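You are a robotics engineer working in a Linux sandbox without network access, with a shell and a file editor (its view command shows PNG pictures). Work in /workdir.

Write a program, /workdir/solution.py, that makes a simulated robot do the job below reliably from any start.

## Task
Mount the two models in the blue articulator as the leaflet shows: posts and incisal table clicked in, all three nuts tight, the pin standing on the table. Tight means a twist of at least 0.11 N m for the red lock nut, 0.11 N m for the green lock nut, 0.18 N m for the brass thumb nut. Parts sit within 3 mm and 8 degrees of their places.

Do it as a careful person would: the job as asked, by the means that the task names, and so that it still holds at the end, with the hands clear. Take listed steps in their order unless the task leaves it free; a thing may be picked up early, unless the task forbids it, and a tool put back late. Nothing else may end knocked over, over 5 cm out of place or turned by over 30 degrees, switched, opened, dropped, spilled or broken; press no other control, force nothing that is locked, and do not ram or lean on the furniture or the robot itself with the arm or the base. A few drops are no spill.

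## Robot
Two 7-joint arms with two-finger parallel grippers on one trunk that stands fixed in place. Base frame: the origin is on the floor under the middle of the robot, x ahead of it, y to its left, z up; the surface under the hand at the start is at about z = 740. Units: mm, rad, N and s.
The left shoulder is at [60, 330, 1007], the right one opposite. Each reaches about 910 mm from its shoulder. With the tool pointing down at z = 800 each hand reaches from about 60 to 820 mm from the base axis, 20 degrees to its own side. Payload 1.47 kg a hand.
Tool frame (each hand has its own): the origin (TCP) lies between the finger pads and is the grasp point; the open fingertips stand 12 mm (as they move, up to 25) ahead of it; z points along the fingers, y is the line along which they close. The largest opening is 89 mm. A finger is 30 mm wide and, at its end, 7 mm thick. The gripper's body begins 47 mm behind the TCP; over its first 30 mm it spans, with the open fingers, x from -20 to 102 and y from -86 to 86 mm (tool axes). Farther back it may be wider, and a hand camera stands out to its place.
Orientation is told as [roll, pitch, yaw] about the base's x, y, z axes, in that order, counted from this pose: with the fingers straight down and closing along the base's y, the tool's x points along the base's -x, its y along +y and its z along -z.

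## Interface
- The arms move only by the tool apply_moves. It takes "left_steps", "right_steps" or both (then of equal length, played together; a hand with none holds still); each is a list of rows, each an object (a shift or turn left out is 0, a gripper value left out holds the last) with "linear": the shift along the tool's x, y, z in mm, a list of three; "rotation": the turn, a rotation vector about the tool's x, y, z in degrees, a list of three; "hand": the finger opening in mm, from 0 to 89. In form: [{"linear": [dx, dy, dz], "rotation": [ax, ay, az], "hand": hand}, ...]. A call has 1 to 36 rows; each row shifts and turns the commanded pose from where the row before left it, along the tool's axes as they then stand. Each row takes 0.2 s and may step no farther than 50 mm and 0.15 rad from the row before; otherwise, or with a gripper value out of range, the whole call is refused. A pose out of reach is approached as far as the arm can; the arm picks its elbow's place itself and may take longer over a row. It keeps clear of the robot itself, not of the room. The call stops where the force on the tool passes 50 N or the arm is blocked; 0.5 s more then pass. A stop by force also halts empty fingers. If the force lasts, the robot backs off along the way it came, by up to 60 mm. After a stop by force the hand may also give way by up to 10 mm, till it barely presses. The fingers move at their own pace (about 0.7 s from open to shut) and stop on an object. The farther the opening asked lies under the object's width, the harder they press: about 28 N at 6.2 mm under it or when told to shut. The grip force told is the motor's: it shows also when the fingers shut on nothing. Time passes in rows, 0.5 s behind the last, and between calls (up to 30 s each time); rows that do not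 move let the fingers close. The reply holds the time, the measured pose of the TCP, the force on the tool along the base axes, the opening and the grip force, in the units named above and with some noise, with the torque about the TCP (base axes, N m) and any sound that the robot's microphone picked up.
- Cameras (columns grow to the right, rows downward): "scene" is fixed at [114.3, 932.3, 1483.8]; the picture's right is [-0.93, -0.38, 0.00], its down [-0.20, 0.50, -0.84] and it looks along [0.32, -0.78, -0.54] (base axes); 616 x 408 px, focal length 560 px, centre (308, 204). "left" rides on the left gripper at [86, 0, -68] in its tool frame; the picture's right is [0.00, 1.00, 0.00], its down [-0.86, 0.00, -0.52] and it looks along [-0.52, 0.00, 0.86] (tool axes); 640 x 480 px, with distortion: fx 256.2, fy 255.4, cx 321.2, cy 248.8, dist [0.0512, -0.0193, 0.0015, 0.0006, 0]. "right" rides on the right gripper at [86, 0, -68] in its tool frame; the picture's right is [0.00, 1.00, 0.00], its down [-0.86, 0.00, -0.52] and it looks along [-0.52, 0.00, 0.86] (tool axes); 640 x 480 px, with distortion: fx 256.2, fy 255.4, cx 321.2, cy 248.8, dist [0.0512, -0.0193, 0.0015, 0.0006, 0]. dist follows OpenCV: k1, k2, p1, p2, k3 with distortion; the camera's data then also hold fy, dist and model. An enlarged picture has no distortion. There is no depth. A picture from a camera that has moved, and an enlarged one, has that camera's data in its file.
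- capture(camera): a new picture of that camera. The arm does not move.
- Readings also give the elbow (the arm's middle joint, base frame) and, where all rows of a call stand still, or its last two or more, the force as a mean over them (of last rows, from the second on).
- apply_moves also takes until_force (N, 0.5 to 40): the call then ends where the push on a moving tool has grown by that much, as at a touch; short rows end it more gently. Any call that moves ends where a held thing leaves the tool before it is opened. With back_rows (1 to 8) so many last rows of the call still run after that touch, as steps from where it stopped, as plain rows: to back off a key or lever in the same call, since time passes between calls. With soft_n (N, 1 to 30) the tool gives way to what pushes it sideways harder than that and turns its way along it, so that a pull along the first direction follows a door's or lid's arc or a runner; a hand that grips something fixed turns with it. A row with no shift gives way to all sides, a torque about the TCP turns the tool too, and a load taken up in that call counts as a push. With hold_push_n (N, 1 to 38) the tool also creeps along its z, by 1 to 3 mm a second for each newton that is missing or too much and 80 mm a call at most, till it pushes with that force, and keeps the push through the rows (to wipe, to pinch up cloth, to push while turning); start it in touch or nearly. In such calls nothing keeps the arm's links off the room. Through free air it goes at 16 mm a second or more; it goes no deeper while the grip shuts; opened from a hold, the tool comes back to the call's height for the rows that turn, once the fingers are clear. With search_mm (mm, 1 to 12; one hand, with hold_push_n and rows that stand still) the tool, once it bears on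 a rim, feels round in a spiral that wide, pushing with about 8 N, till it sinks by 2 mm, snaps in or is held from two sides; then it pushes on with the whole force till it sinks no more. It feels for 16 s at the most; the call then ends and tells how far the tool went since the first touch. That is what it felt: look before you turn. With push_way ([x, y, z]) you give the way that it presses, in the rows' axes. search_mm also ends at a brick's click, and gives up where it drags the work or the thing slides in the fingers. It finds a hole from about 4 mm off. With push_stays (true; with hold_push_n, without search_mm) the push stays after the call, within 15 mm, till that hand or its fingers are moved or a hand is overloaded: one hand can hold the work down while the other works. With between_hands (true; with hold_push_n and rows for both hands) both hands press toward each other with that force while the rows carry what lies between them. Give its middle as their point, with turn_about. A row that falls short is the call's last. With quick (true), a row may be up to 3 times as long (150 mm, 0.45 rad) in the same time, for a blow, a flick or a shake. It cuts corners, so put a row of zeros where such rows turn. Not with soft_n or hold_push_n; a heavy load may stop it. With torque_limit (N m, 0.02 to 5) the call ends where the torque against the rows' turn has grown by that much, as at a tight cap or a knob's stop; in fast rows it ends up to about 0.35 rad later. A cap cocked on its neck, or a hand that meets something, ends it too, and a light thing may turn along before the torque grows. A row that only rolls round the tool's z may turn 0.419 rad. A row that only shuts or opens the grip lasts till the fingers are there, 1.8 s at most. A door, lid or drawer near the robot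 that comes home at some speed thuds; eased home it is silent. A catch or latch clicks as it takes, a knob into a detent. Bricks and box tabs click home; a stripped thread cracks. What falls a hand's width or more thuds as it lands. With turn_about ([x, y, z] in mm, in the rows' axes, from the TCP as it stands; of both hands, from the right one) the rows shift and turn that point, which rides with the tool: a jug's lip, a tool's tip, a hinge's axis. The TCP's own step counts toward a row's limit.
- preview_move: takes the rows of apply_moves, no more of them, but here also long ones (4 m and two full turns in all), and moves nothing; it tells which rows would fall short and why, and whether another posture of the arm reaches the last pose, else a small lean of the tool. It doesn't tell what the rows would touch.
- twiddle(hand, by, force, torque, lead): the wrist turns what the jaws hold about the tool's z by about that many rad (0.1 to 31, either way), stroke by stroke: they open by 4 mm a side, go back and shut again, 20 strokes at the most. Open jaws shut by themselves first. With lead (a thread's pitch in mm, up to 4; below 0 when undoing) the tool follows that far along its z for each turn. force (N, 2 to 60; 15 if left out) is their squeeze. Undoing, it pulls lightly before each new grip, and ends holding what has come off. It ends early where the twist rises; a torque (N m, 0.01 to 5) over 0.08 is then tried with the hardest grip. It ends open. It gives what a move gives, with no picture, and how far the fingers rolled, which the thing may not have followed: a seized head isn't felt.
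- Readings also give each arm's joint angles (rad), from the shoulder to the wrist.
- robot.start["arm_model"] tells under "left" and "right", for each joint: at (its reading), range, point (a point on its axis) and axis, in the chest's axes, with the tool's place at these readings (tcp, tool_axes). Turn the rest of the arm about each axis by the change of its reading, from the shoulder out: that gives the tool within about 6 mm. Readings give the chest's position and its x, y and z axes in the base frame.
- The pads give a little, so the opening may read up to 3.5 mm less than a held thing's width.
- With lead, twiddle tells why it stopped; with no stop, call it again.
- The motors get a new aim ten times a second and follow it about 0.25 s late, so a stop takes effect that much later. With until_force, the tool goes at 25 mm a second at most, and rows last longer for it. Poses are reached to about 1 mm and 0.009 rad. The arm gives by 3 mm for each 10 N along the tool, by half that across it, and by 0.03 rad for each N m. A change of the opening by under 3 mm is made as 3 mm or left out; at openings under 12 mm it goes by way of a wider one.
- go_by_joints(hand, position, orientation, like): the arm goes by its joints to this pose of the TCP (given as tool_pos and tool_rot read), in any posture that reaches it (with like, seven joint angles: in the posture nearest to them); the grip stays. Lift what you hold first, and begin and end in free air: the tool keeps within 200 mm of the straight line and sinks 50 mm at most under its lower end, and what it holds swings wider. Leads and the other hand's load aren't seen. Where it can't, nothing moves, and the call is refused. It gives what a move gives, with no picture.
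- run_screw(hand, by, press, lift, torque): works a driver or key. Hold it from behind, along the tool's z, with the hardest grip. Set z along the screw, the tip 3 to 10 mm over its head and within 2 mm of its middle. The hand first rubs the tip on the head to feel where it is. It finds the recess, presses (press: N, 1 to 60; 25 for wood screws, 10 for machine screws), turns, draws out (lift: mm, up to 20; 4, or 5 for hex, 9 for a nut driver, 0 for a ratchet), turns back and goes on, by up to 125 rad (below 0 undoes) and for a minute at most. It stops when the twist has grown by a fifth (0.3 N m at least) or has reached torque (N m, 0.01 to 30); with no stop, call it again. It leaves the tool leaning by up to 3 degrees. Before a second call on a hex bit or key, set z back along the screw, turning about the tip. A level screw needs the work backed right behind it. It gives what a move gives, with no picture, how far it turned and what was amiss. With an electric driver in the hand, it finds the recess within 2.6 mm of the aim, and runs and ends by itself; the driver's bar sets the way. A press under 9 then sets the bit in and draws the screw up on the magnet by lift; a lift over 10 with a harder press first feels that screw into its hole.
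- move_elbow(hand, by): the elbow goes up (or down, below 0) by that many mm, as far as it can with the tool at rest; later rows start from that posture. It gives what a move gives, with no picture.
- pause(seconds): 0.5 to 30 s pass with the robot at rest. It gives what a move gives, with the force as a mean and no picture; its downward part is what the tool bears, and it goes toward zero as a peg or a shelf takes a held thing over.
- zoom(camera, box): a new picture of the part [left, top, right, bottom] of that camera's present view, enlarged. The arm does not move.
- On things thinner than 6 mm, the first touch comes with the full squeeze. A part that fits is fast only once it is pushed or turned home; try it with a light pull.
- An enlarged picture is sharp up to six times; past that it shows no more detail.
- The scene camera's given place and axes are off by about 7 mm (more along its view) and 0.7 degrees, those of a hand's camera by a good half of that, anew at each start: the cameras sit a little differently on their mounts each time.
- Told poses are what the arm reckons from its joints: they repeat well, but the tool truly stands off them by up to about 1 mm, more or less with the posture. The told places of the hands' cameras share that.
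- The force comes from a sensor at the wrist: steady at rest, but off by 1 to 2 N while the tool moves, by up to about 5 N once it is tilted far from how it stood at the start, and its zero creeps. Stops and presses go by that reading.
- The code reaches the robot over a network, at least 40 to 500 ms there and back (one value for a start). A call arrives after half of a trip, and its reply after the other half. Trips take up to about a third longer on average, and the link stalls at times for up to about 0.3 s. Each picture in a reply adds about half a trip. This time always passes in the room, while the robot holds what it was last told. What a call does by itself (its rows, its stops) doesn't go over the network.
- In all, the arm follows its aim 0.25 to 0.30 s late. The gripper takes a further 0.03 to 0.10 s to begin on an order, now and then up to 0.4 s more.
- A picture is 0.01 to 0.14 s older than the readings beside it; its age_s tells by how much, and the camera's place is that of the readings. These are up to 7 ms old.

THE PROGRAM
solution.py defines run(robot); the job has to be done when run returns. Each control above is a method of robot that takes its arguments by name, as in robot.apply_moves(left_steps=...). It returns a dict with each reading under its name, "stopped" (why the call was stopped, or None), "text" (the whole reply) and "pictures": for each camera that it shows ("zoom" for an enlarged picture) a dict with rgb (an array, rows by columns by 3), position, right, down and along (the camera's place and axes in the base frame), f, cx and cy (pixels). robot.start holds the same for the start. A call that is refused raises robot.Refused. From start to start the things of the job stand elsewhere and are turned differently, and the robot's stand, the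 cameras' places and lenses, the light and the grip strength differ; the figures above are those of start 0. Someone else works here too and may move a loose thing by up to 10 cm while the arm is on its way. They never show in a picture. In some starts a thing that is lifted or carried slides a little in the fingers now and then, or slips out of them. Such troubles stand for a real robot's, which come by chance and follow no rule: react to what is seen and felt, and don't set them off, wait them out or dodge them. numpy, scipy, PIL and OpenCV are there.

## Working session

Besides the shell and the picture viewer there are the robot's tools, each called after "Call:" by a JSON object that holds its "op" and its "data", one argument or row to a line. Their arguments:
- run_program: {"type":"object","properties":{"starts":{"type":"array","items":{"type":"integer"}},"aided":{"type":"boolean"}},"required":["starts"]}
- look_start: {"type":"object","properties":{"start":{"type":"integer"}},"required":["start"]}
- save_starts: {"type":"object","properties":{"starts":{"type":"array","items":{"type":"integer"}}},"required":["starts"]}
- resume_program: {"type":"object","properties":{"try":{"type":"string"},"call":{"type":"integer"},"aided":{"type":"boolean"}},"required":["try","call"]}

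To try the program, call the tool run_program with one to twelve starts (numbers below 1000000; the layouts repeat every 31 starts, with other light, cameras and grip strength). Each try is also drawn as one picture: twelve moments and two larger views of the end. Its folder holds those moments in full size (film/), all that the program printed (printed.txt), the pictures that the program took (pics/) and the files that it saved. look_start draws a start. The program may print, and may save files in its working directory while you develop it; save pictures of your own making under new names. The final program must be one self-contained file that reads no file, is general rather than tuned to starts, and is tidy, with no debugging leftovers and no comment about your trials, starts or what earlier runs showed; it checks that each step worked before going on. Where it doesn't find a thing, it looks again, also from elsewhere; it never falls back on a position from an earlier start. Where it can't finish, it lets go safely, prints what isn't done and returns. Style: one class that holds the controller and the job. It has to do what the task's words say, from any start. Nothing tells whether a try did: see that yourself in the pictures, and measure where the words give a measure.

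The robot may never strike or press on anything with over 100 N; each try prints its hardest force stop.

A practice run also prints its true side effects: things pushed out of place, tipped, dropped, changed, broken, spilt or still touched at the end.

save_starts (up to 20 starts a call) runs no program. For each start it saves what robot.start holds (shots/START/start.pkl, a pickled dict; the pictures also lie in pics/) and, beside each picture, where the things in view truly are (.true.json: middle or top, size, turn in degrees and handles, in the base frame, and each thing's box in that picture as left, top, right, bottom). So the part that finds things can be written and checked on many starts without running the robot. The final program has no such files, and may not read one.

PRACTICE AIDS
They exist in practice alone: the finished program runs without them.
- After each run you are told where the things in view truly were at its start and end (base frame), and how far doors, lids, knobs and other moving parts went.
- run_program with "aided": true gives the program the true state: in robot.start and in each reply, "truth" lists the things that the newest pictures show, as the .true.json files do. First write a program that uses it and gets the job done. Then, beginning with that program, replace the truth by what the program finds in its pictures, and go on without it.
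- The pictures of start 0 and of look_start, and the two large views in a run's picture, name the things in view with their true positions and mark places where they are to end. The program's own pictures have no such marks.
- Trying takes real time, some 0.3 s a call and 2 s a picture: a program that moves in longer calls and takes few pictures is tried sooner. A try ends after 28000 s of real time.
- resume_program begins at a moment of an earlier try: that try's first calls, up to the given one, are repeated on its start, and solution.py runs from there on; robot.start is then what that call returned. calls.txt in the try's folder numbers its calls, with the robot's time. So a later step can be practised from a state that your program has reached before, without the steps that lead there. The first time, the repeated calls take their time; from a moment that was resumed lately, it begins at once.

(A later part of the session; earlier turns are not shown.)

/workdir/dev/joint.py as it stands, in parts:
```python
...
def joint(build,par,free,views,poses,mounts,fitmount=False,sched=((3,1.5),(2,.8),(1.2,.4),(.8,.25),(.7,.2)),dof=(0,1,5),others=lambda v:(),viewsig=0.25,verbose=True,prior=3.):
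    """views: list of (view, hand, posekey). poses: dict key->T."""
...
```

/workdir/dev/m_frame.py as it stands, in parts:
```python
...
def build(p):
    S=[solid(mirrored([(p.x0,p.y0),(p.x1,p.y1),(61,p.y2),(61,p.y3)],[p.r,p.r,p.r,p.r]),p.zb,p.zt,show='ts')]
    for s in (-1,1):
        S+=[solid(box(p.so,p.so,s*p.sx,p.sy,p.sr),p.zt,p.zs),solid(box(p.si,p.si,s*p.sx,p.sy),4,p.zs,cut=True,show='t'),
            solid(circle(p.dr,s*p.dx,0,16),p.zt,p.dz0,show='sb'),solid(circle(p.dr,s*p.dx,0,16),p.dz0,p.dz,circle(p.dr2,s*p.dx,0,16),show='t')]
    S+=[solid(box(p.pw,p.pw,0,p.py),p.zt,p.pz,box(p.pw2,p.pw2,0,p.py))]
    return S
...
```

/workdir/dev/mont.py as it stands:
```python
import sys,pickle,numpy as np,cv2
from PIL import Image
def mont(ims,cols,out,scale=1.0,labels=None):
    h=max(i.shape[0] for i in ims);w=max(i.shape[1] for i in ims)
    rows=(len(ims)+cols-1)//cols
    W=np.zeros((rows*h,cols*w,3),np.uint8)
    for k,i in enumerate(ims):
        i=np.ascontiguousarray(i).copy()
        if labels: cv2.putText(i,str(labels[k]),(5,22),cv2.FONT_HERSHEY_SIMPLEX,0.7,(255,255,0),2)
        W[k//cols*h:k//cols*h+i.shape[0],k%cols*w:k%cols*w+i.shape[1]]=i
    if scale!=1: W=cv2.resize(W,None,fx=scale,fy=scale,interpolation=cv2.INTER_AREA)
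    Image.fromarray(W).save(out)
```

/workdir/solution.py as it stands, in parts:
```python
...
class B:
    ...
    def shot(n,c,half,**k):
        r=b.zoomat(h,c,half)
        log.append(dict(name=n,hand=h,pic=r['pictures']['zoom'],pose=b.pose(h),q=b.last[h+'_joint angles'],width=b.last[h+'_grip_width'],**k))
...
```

```bash
cd /workdir; mkdir -p src
cat > src/a_geo.py <<'EOF'
"""Mounts the two dental models in the blue articulator, step by step as its leaflet shows.

Parts are found by colour in pictures from the hand cameras and measured by fitting edge models
to enlarged pictures. Poses are 4 x 4 matrices; units are mm, rad and N.
"""
from types import SimpleNamespace

import cv2
import numpy as np
from scipy import ndimage
from scipy.interpolate import CubicSpline
from scipy.spatial import cKDTree
from scipy.spatial.transform import Rotation

DEG = np.pi / 180
TABLE = 740.0
VOXEL = 0.5


# ---------------------------------------------------------------- poses

def pose(shift=(0, 0, 0), turn=(0, 0, 0)):
    T = np.eye(4)
    T[:3, :3] = Rotation.from_rotvec(turn).as_matrix()
    T[:3, 3] = shift
    return T


def flat(x=0.0, y=0.0, z=0.0, yaw=0.0):
    return pose((x, y, z), (0, 0, yaw))


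def inv(T):
    return np.linalg.inv(T)


def apply(T, points):
    return np.asarray(points, float) @ T[:3, :3].T + T[:3, 3]


def unit(v):
    return v / np.maximum(np.linalg.norm(v, axis=-1, keepdims=True), 1e-9)


def turn_of(T):
    return Rotation.from_matrix(T[:3, :3]).as_rotvec()


def yaw_of(T):
    return np.arctan2(-T[0, 1], T[1, 1])


def lean_of(T):
    return np.arccos(np.clip(T[2, 2], -1, 1))


def wrap(angle, period=2 * np.pi):
    return (angle + period / 2) % period - period / 2


def raised(T, height):
    return pose((0, 0, height)) @ T


def about(T, point, turn):
    """T turned about a point, both given in the base frame."""
    return pose(point, turn) @ pose(-np.asarray(point)) @ T


def gap(A, B):
    """Distance and angle between two poses."""
    return np.linalg.norm(A[:3, 3] - B[:3, 3]), np.linalg.norm(turn_of(inv(A) @ B))


def between(A, B, step=40.0, turn=0.13):
    """Evenly spaced poses on the straight way from A to B, without A."""
    distance, angle = gap(A, B)
    count = int(np.ceil(max(distance / step, angle / turn, 1e-3)))
    shift, twist = B[:3, 3] - A[:3, 3], turn_of(inv(A) @ B)
    return [pose(shift * k / count) @ A @ pose(turn=twist * k / count) for k in range(1, count + 1)]


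# ---------------------------------------------------------------- edge models

def circle(radius, x=0.0, y=0.0, corners=40):
    a = np.arange(corners) * 2 * np.pi / corners
    return np.c_[x + radius * np.cos(a), y + radius * np.sin(a)]


def rounded(corners, radii):
    corners, out = np.array(corners, float), []
    for a, b, c, r in zip(np.roll(corners, 1, 0), corners, np.roll(corners, -1, 0),
                          np.broadcast_to(radii, len(corners))):
        if r <= 0:
            out.append(b)
            continue
        u, v = unit(a - b), unit(c - b)
        half = np.arccos(u @ v) / 2
        middle, arc = b + unit(u + v) * r / np.sin(half), np.pi - 2 * half
        first, last = b + u * r / np.tan(half) - middle, b + v * r / np.tan(half) - middle
        out += [middle + (first * np.sin((1 - t) * arc) + last * np.sin(t * arc)) / np.sin(arc)
                for t in np.linspace(0, 1, 5 if arc > 0.7 else 2)]
    return np.array(out)


def box(width, depth, x=0.0, y=0.0, radius=0.0):
    return rounded(np.array([[1, -1], [1, 1], [-1, 1], [-1, -1]]) * [width / 2, depth / 2] + [x, y], radius)


def mirrored(half, radii):
    return rounded(np.r_[half, np.array(half)[::-1] * [-1, 1]], radii + radii[::-1])


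def solid(low, z0, z1, high=None, cut=False, show='tbs', at=np.eye(4), weight=1.0):
    """A prism or frustum, or a hole if cut. show picks its edges: top, bottom and sides."""
    return SimpleNamespace(low=low, high=low if high is None else high, z0=z0, z1=z1, cut=cut,
                           show=show, at=at, weight=weight)


def solid_edges(s, spacing=1.3):
    """Points along a solid's edges, each with its tangent and the normals of its two faces."""
    n = len(s.low)
    low, high = np.c_[s.low, np.full(n, s.z0)], np.c_[s.high, np.full(n, s.z1)]
    low_next, high_next, up = np.roll(low, -1, 0), np.roll(high, -1, 0), np.tile([0, 0, 1.0], (n, 1))
    side = unit(np.cross(low_next - low, high - low)) * (-1 if s.cut else 1)
    before, always = np.roll(side, 1, 0), np.ones(n, bool)
    kinds = {'t': (high, high_next, side, up, side + up, always),
             'b': (low, low_next, side, side, side + up, always),
             's': (low, high, side, before, side + before, (side * before).sum(1) < 0.6)}
    a, b, face1, face2, out, sharp = (np.concatenate(c) for c in zip(*(kinds[k] for k in s.show)))
    length = np.linalg.norm(b - a, axis=1)
    counts = np.maximum(1, np.round(length / spacing)).astype(int)
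    i = np.repeat(np.arange(len(a)), counts)
    t = np.concatenate([(np.arange(k) + 0.5) / k for k in counts])[:, None]
    R = s.at[:3, :3].T
    return (apply(s.at, a[i] * (1 - t) + b[i] * t), unit(b - a)[i] @ R, face1[i] @ R, face2[i] @ R,
            unit(out)[i] @ R, sharp[i], s.weight * np.minimum(length / counts / spacing, 1)[i])


def model(*solids):
    """Edge points to fit, voxels to tell what is hidden, and a point cloud to keep clear of."""
    m = SimpleNamespace()
    m.points, m.tangent, m.face1, m.face2, m.out, m.sharp, m.weight = (
        np.concatenate(c) for c in zip(*(solid_edges(s) for s in solids if s.show)))
    m.corners = np.concatenate([apply(s.at, np.c_[ring, np.full(len(ring), z)]) for s in solids
                                if not s.cut for ring, z in ((s.low, s.z0), (s.high, s.z1))])
    m.low, m.high = m.corners.min(0), m.corners.max(0)
    m.middle = (m.low + m.high) / 2
    m.voxels = np.zeros(np.ceil((m.high - m.low) / VOXEL).astype(int), bool)
    for s in solids:
        origin = np.r_[s.low, s.high].min(0)
        size = np.ceil((np.r_[s.low, s.high].max(0) - origin) * 4).astype(int) + 1
        for z in np.arange(s.z0 + 0.15, s.z1, 0.4):
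            ring = s.low + (s.high - s.low) * (z - s.z0) / (s.z1 - s.z0)
            mask = np.zeros(size[::-1], np.uint8)
            cv2.fillPoly(mask, [np.round((ring - origin) * 4).astype(np.int32)], 1)
            if not s.cut:
                mask = cv2.erode(mask, np.ones((3, 3), np.uint8), borderValue=0)
            xy = np.argwhere(mask.T) / 4 + origin
            cells = np.floor((apply(s.at, np.c_[xy, np.full(len(xy), z)]) - m.low) / VOXEL).astype(int)
            cells = cells[((cells >= 0) & (cells < m.voxels.shape)).all(1)]
            m.voxels[tuple(cells.T)] = not s.cut
    skin = np.argwhere(m.voxels & ~ndimage.binary_erosion(m.voxels))
    m.cloud = m.low + (skin[np.unique(skin // 9, axis=0, return_index=True)[1]] + 0.5) * VOXEL
    return m


def blocked(m, points, eye):
    """Which of the points the model hides from the eye, all in the model's own frame."""
    ray = unit(eye - points)
    ray[np.abs(ray) < 1e-6] = 1e-6
    a, b = (m.low - points) / ray, (m.high - points) / ray
    enter = np.maximum(np.minimum(a, b).max(1), 0)
    leave = np.minimum(np.maximum(a, b).min(1), np.linalg.norm(eye - points, axis=1))
    hidden, k = np.zeros(len(points), bool), np.flatnonzero(leave > enter)
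    if len(k):
        inside = (leave - enter)[k, None]
        t = enter[k, None] + inside * np.linspace(0, 1, int(inside.max() / 0.9) + 2)
        cells = ((points[k, None] + t[..., None] * ray[k, None] - m.low) / VOXEL).astype(int)
        cells = np.clip(cells, 0, np.array(m.voxels.shape) - 1)
        hidden[k] = m.voxels[cells[..., 0], cells[..., 1], cells[..., 2]].any(1)
    return hidden


def visible(shot, m, T, others=(), every=1):
    """Indices of the edge points that the shot shows; others are the (model, pose) pairs in the way."""
    eye = apply(inv(T), shot.camera[:3, 3])
    ray = unit(eye - m.points)
    facing1, facing2 = (ray * m.face1).sum(1), (ray * m.face2).sum(1)
    shown = np.where(m.sharp, np.maximum(facing1, facing2) > 0.05, facing1 * facing2 < 0)
    k = np.flatnonzero(shown & (np.abs((ray * m.tangent).sum(1)) < 0.95))[::every]
    k = k[~blocked(m, m.points[k] + 0.7 * m.out[k], eye)]
    for other, at in others:
        k = k[~blocked(other, apply(inv(at) @ T, m.points[k] + 0.7 * m.out[k]), apply(inv(at), shot.camera[:3, 3]))]
    return k


# ---------------------------------------------------------------- fitting models to pictures

def project(shot, points, camera=None):
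    """Pixels and depths of points in an undistorted picture."""
    d = apply(inv(shot.camera if camera is None else camera), points)
    depth = np.maximum(d[..., 2], 1.0)
    return shot.f * d[..., :2] / depth[..., None] + [shot.cx, shot.cy], depth


def sample(image, pixels):
    pixels = pixels.astype(np.float32)
    return cv2.remap(image, pixels[..., 0], pixels[..., 1], cv2.INTER_LINEAR, borderMode=cv2.BORDER_REPLICATE)


def find_edges(shot, m, T, reach, others=()):
    """For each edge point in view, the three strongest colour steps across it within reach."""
    k = visible(shot, m, T, others)
    pixels, depth = project(shot, apply(T, m.points[k]))
    inside = (pixels > 4).all(1) & (pixels < np.array(shot.image.shape[1::-1]) - 5).all(1)
    k, pixels, scale = k[inside], pixels[inside], depth[inside] / shot.f
    if len(k) < 12:
        return None
    along = unit(project(shot, apply(T, m.points[k] + 0.2 * m.tangent[k]))[0] - pixels)
    across = along[:, ::-1] * [1, -1]
    length = int(np.ceil(reach / np.median(scale))) + 3
    s = np.arange(-length, length + 1.0)
    line = pixels[:, None] + s[:, None] * across[:, None]
    profile = np.mean([sample(shot.image, line + a * along[:, None]) for a in (-3, -1.5, 0, 1.5, 3)], 0)
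    step = np.linalg.norm(profile[:, 2:] - profile[:, :-2], axis=2)
    step /= np.sqrt(np.linalg.norm(profile.mean(1), axis=1) + 30)[:, None]
    a, b, c = step[:, :-2], step[:, 1:-1], step[:, 2:]
    peak = np.where((b >= a) & (b > c), b, 0)
    row, best = np.arange(len(k))[:, None], np.argsort(-peak, 1)[:, :3]
    fine = np.clip(0.5 * (a - c)[row, best] / np.minimum((a - 2 * b + c)[row, best], -1e-6), -0.5, 0.5)
    g = peak[row, best]
    return SimpleNamespace(points=m.points[k], weight=m.weight[k], across=across, scale=scale,
                           at=(pixels * across).sum(1)[:, None] + s[2:-2][best] + fine,
                           strength=g ** 2 / (g ** 2 + 0.2) * np.sqrt(g / np.maximum(g[:, :1], 1e-6)))


def edge_errors(shot, edges, T, camera=None):
    pixels = project(shot, apply(T, edges.points), camera)[0]
    return ((pixels * edges.across).sum(1)[:, None] - edges.at) * edges.scale[:, None]


def solve(errors, edges, x, spread, tolerance):
    """Robust step on the unknowns x, held to zero by their spread. Also tells the share of edges met."""
    now = errors(x)
    slope = np.stack([(errors(x + 1e-3 * d) - now)[:, 0] / 1e-3 for d in np.diag(spread)], 1)
    strength, weight = np.concatenate([e.strength for e in edges]), np.concatenate([e.weight for e in edges])
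    row, step = np.arange(len(now)), np.zeros(len(x))
    for _ in range(10):
        match = strength / (1 + ((now + (slope @ step)[:, None]) / tolerance) ** 2) ** 2
        best = match.argmax(1)
        w = match[row, best] * weight / 0.4 ** 2
        step = -np.linalg.solve(slope.T @ (slope * w[:, None]) + np.eye(len(x)),
                                slope.T @ (w * now[row, best]) + x / spread)
    return x + step * spread, match[row, best] @ weight / weight.sum()


def refine(shot, m, T, spread, others=(), reach=2.5):
    """Fits the pose near T; spread is the doubt in its shifts and turns. Returns it and its score."""
    def moved(x):
        return T @ pose(m.middle) @ pose(x[:3], x[3:]) @ pose(-m.middle)

    x, score = np.zeros(6), 0.0
    finest = max(0.7, 2.2 * project(shot, apply(T, m.middle))[1] / shot.f)
    for width in np.maximum([reach, 0.6 * reach, 0.4 * reach, 0, 0], finest):
        edges = find_edges(shot, m, moved(x), width, others)
        if edges is None:
            return T, 0.0
        x, score = solve(lambda y: edge_errors(shot, edges, moved(y)), [edges], x, np.array(spread), 0.4 * width)
    return moved(x), score


def edge_maps(shot, shrink):
    """How clearly an edge of each of eight directions passes near each pixel of the shrunk picture."""
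    image = cv2.resize(shot.image, None, fx=shrink, fy=shrink, interpolation=cv2.INTER_AREA)
    dx, dy = cv2.Sobel(image, -1, 1, 0) / 4, cv2.Sobel(image, -1, 0, 1) / 4
    level = np.linalg.norm(cv2.blur(image, (3, 3)), axis=2) + 30
    steps = [np.linalg.norm(dx * np.cos(a) + dy * np.sin(a), axis=2) for a in np.arange(8) * np.pi / 8]
    maps = []
    for k in range(8):
        g = np.maximum(steps[k] - 1.3 * steps[k - 4], 0) ** 2 / level
        g = g / (g + 0.6)
        maps.append(0.5 * (cv2.GaussianBlur(g, (0, 0), 0.8) + cv2.dilate(g, np.ones((3, 3), np.uint8))))
    return np.pad(maps, ((0, 0), (1, 1), (1, 1)))


def search(shot, m, poses, axes, span, step, others=(), keep=3):
    """Slides each pose along two axes over the picture's edges. Returns the best few that differ."""
    shrink = min(1.0, 1.3 * project(shot, apply(poses[0], m.middle))[1] / shot.f / step)
    maps = edge_maps(shot, shrink)
    grid = np.arange(-round(span / step), round(span / step) + 1) * step
    shifts = np.stack(np.meshgrid(grid, grid), -1).reshape(-1, 2) @ np.asarray(axes, float)
    found = []
    for T in poses:
        k = visible(shot, m, T, others, every=1 + len(m.points) // 500)
        if len(k) < 8:
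            continue
        points = apply(T, m.points[k])
        along = project(shot, apply(T, m.points[k] + 0.2 * m.tangent[k]))[0] - project(shot, points)[0]
        direction = np.round(np.arctan2(along[:, 0], -along[:, 1]) * 8 / np.pi).astype(int) % 8
        pixels = ((project(shot, points + shifts[:, None])[0] + 0.5) * shrink + 1).astype(int)
        u, v = np.clip(pixels[..., 0], 0, maps.shape[2] - 1), np.clip(pixels[..., 1], 0, maps.shape[1] - 1)
        scores = maps[direction, v, u] @ m.weight[k] / m.weight[k].sum()
        found.append((scores.max(), pose(shifts[scores.argmax()]) @ T))
    best, size = [], np.linalg.norm(m.high - m.low) / 2
    for _, T in sorted(found, key=lambda f: -f[0]):
        if len(best) < keep and all(np.dot(gap(T, B), [1, size]) > 4 * step for B in best):
            best.append(T)
    return best


EOF
cat > src/b_parts.py <<'EOF'
# ---------------------------------------------------------------- the parts
# Each part's origin lies under its axis or key, y points to the articulator's back, z up.

def frame_model():
    solids = [solid(mirrored([(17.2, -78.7), (35.4, -21.9), (60.8, 35.1), (60.8, 65.75)], [5.9] * 4), 0, 12, show='ts'),
              solid(box(11.9, 11.9, 0, -62), 12, 18, box(9.8, 9.8, 0, -62))]
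    for side in (-1, 1):
        solids += [solid(box(22.8, 22.8, 46 * side, 50, 2.9), 12, 20.9),
                   solid(box(14.7, 14.7, 46 * side, 50), 4, 20.9, cut=True, show='t'),
                   solid(circle(2.75, 19 * side, 0, 16), 12, 15, show='sb'),
                   solid(circle(2.75, 19 * side, 0, 16), 15, 17.1, circle(1.45, 19 * side, 0, 16), show='t')]
    return model(*solids)


def key(z):
    return solid(box(23.8, 9.8), z, z + 4.4, box(20.9, 6.9), weight=1.5)


def cast_outline():
    half = [(13.7, -24.7), (24.5, -13.3), (30.8, 2.3), (30.8, 25.7)]
    return rounded([(0, -28.0)] + half + [(-x, y) for x, y in half[::-1]], [6, 6, 6, 6, 2, 2, 6, 6, 6])


def teeth(z0, z1, show):
    row = [(2.6, -20.5, 4.2, 5.3, 5), (7.4, -18.9, 4.6, 5.1, 25), (12.1, -15.3, 5.5, 6.0, 45),
           (16.4, -11.1, 5.8, 6.7, 55), (19.3, -5.4, 5.6, 7.1, 68), (21.9, 2.7, 8.7, 9.1, 78),
           (23.4, 11.8, 7.6, 8.9, 85)]
    return [solid(box(w, d, radius=0.42 * min(w, d)), z0, z1, show=show, weight=0.3,
                  at=flat(side * x, y, 0, side * turn * DEG)) for x, y, w, d, turn in row for side in (-1, 1)]


def arch_band(half_width):
    half = np.array([(8.4, -18.6), (15.45, -12.3), (20.65, -2), (23.2, 10), (24, 20.15)])
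    line = np.r_[half[::-1] * [-1, 1], [(0, -20.6)], half]
    s = np.r_[0, np.cumsum(np.linalg.norm(np.diff(line, axis=0), axis=1))]
    curve, t = CubicSpline(s, line), np.linspace(0, s[-1], 45)
    out = half_width * unit(curve(t, 1))[:, ::-1] * [1, -1]
    return np.r_[curve(t) + out, (curve(t) - out)[::-1]]


def arm_model():
    outline = mirrored([(11.5, -72), (16.9, -19.4), (16.9, 18.65), (33.9, 42.85), (33.9, 54.9)], [4, 0, 0, 4, 4])
    axles = [solid(circle(4, corners=24), 33.9, 55.8, show='ts', at=pose((0, 49.8, 4), (0, side * np.pi / 2, 0)),
                   weight=0.5) for side in (-1, 1)]
    return model(solid(outline, 0, 8, show='ts'), solid(box(13, 13), 0, 8, cut=True, show='t'),
                 solid(circle(8, 0, -62, 28), 8, 16.2), solid(circle(4.9, 0, -62, 20), 0, 16.2, cut=True, show='t'),
                 *axles)


def stud(radius, z0, z1, y=0.0):
    return [solid(circle(radius, 0, y, 20), z0, z1 - 1.7, show='bs'),
            solid(circle(radius, 0, y, 20), z1 - 1.7, z1, circle(radius - 1, 0, y, 20), show='t')]


def post_model():
    return model(solid(box(13.7, 13.7), 0, 62.2, show='bs'), solid(box(13.8, 25.7, 0, 3.1), 62.2, 72.5, show='bs'),
                 solid(box(13.8, 5.2, 0, -7.15), 72.5, 81.8, box(13.8, 4, 0, -7.1)),
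                 solid(box(13.8, 11.4, 0, 10.25), 72.5, 81.8, box(13.8, 10, 0, 10.2)), *stud(2.5, 81.8, 94, 10.2))


def nut_model(radius, bore):
    return model(solid(circle(radius), 0, 3, show='bs'), solid(circle(radius - 1.5), 3, 5, show=''),
                 solid(circle(radius - 0.1), 5, 14, show='s'), solid(circle(radius - 0.65), 13, 14.2, show='t'),
                 solid(circle(bore, corners=20), 0, 14.2, cut=True, show='t', weight=2))


def part(shape, fold, seat=None, grips=(0, 180), width=0.0, y=0.0, floor=0.0, depth=0.0):
    """A part looks the same at fold turns (0: any), and belongs at seat in the frame.

    It is gripped at these turns, over this width, at y; the pads cover it from floor to floor + depth.
    """
    return SimpleNamespace(model=shape, fold=fold, seat=seat, grips=np.array(grips) * DEG, width=width, y=y,
                           floor=floor, depth=depth)


def make_parts():
    anyhow, post, lock_nut = range(0, 360, 15), post_model(), nut_model(12.4, 2.86)
    black = model(solid(circle(26), 0, 7.9), key(7.9),
                  *(solid(circle(3.4, x, 0, 20), 0, 7.9, cut=True, show='t', weight=1.5) for x in (-19, 19)))
    white = model(solid(circle(26), 0, 8), solid(box(12, 12), 8, 14.5, box(10, 10), weight=1.5), *stud(3, 14.5, 30.1))
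    record = model(solid(arch_band(8), 0, 8.2), solid(arch_band(4.75), 5.7, 8.2, arch_band(6.25), cut=True, show='tb',
                                                      weight=0.4))
    pin = model(solid(circle(1, corners=20), 0, 5, circle(3, corners=20), show='s'),
                solid(circle(3, corners=20), 5, 72.4, show='s'), solid(circle(6.9, corners=28), 72.4, 85.7))
    return {
        'frame': part(frame_model(), 1),
        'rack': part(model(solid(box(140, 44, radius=4), 0, 24.1, show='ts')), 2),
        'black plate': part(black, 2, flat(z=12), anyhow, 52, 0, 1.5, 6.5),
        'incisal table': part(model(solid(box(27.8, 27.8, radius=3.8), 0, 14.9)), 4, flat(0, -62, 12),
                              (0, 90, 180, 270), 28, 0, 2.5, 12),
        'lower model': part(model(solid(cast_outline(), 0, 11.1), *teeth(11.1, 21.7, 't')), 1, flat(z=20),
                            width=61.6, y=11, floor=1.5, depth=9.5),
        'bite record': part(record, 1, flat(z=39.5), width=63.5, y=11, floor=1.3, depth=7),
        'upper model': part(model(solid(cast_outline(), 12.5, 23.2), key(23.2), *teeth(0, 12.5, '')), 1,
                            flat(z=45.3), width=61.6, y=11, floor=12, depth=11),
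        'white plate': part(white, 4, flat(z=68.5), anyhow, 52, 0, 1.5, 6.5),
        'green post': part(post, 1, flat(46, 50, 4), width=13.8, y=1, floor=56, depth=26),
        'red post': part(post, 1, flat(-46, 50, 4), width=13.8, y=1, floor=56, depth=26),
        'upper arm': part(arm_model(), 1, flat(z=76.5), width=33.8, y=3, floor=1.3, depth=6.7),
        'green nut': part(lock_nut, 0, flat(46, 60.2, 85.8), anyhow, 25, 0, 4, 10),
        'red nut': part(lock_nut, 0, flat(-46, 60.2, 85.8), anyhow, 25, 0, 4, 10),
        'brass nut': part(nut_model(13.9, 3.37), 0, flat(z=84.5), anyhow, 28, 0, 4, 10),
        'pin': part(pin, 0, flat(0, -62, 27), anyhow, 13.8, 0, 71.5, 14),
    }


# ---------------------------------------------------------------- the hands

SIDE = {'left': 1, 'right': -1}
DOWN = np.diag([-1.0, 1, -1, 1])
MOUNT = np.array([[0, -0.8563, -0.5165, 86], [1, 0, 0, 0], [0, -0.5165, 0.8563, -68], [0, 0, 0, 1.0]])


def tool_pose(position, yaw, tilt=0.0):
    """Fingers down, then tilted toward the camera's side; at yaw 0 that side faces the robot."""
    return flat(*position, yaw) @ pose(turn=(0, tilt, 0)) @ DOWN


def fingertip(opening):
    """How far the fingertips stand ahead of the TCP; they swing on 55 mm links."""
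    return np.sqrt(55 ** 2 - (opening / 2 - 9) ** 2) - 30


def hand_boxes(opening):
    """Fingers, knuckles, body, camera and wrist, as low and high corners for the tool's half with y > 0."""
    tip, y = fingertip(opening), opening / 2
    return np.array([[(-15, y, tip - 19), (15, y + 7, tip)],
                     [(-16, y, tip - 42), (16, y + 13, tip - 19)],
                     [(-18, y, tip - 55), (18, y + 25, tip - 42)],
                     [(-20, 0, -110), (20, y + 42, tip - 55)],
                     [(55, 0, -125), (110, 25, -47)],
                     [(-48, 0, -300), (48, 55, -77)]])


def finger_model(opening):
    return model(*(solid(box(high[0] - low[0], high[1] - low[1] + 1, 0, side * (low[1] + high[1]) / 2),
                         low[2], high[2] + 0.5) for low, high in hand_boxes(opening)[:3] for side in (-1, 1)))


def hand_clearance(T, opening, cloud):
    local = apply(inv(T), cloud[(np.abs(cloud[:, :2] - T[:2, 3]) < 190).all(1)])
    local[:, 1] = np.abs(local[:, 1])
    low, high = hand_boxes(opening).transpose(1, 0, 2)[:, :, None]
    outside = np.maximum(np.maximum(low - local, local - high), 0)
    return np.sqrt((outside ** 2).sum(2).min(initial=1e4))


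def grasp(p, turn, tilt):
    """The tool's pose in a part's frame, with the fingers' lowest corner at the part's floor."""
    aside = min(10.0, 30 * tilt) if p.depth < 13 else 0.0
    anchor = (-aside, 0, fingertip(p.width) - p.depth / 2)
    T = tool_pose((0, p.y, p.floor + p.depth / 2), turn, tilt) @ pose(-np.array(anchor))
    lowest = apply(T, [(x, 0, fingertip(p.width) - 3) for x in (-12, 12)])[:, 2].min() - 3
    return raised(T, p.floor - lowest) if p.depth < 13 else T


EOF
cat > /tmp/a.py <<'EOF'
import time,sys,pickle
t=time.time()
exec(open('src/a_geo.py').read()+open('src/b_parts.py').read())
P=make_parts(); print(time.time()-t,{n:(len(p.model.points),len(p.model.cloud)) for n,p in P.items()})
t=time.time(); finger_model(50); print(time.time()-t)
print(grasp(P['black plate'],0,0).round(2),grasp(P['black plate'],0,30*DEG).round(2))
EOF
OMP_NUM_THREADS=1 python3 /tmp/a.py
```

```text
2.4534478187561035 {'frame': (1456, 1558), 'rack': (656, 960), 'black plate': (630, 264), 'incisal table': (380, 144), 'lower model': (820, 453), 'bite record': (1270, 212), 'upper model': (618, 512), 'white plate': (828, 282), 'green post': (722, 278), 'red post': (722, 278), 'upper arm': (1582, 628), 'green nut': (460, 117), 'red nut': (460, 117), 'brass nut': (540, 139), 'pin': (1456, 112)}
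0.17023539543151855
[[-1.    0.    0.    0.  ]
 [ 0.    1.    0.    0.  ]
 [ 0.    0.   -1.   23.81]
 [ 0.    0.    0.    1.  ]] [[-0.87  0.   -0.5   0.87]
 [ 0.    1.    0.    0.  ]
 [ 0.5   0.   -0.87 27.22]
 [ 0.    0.    0.    1.  ]]
```

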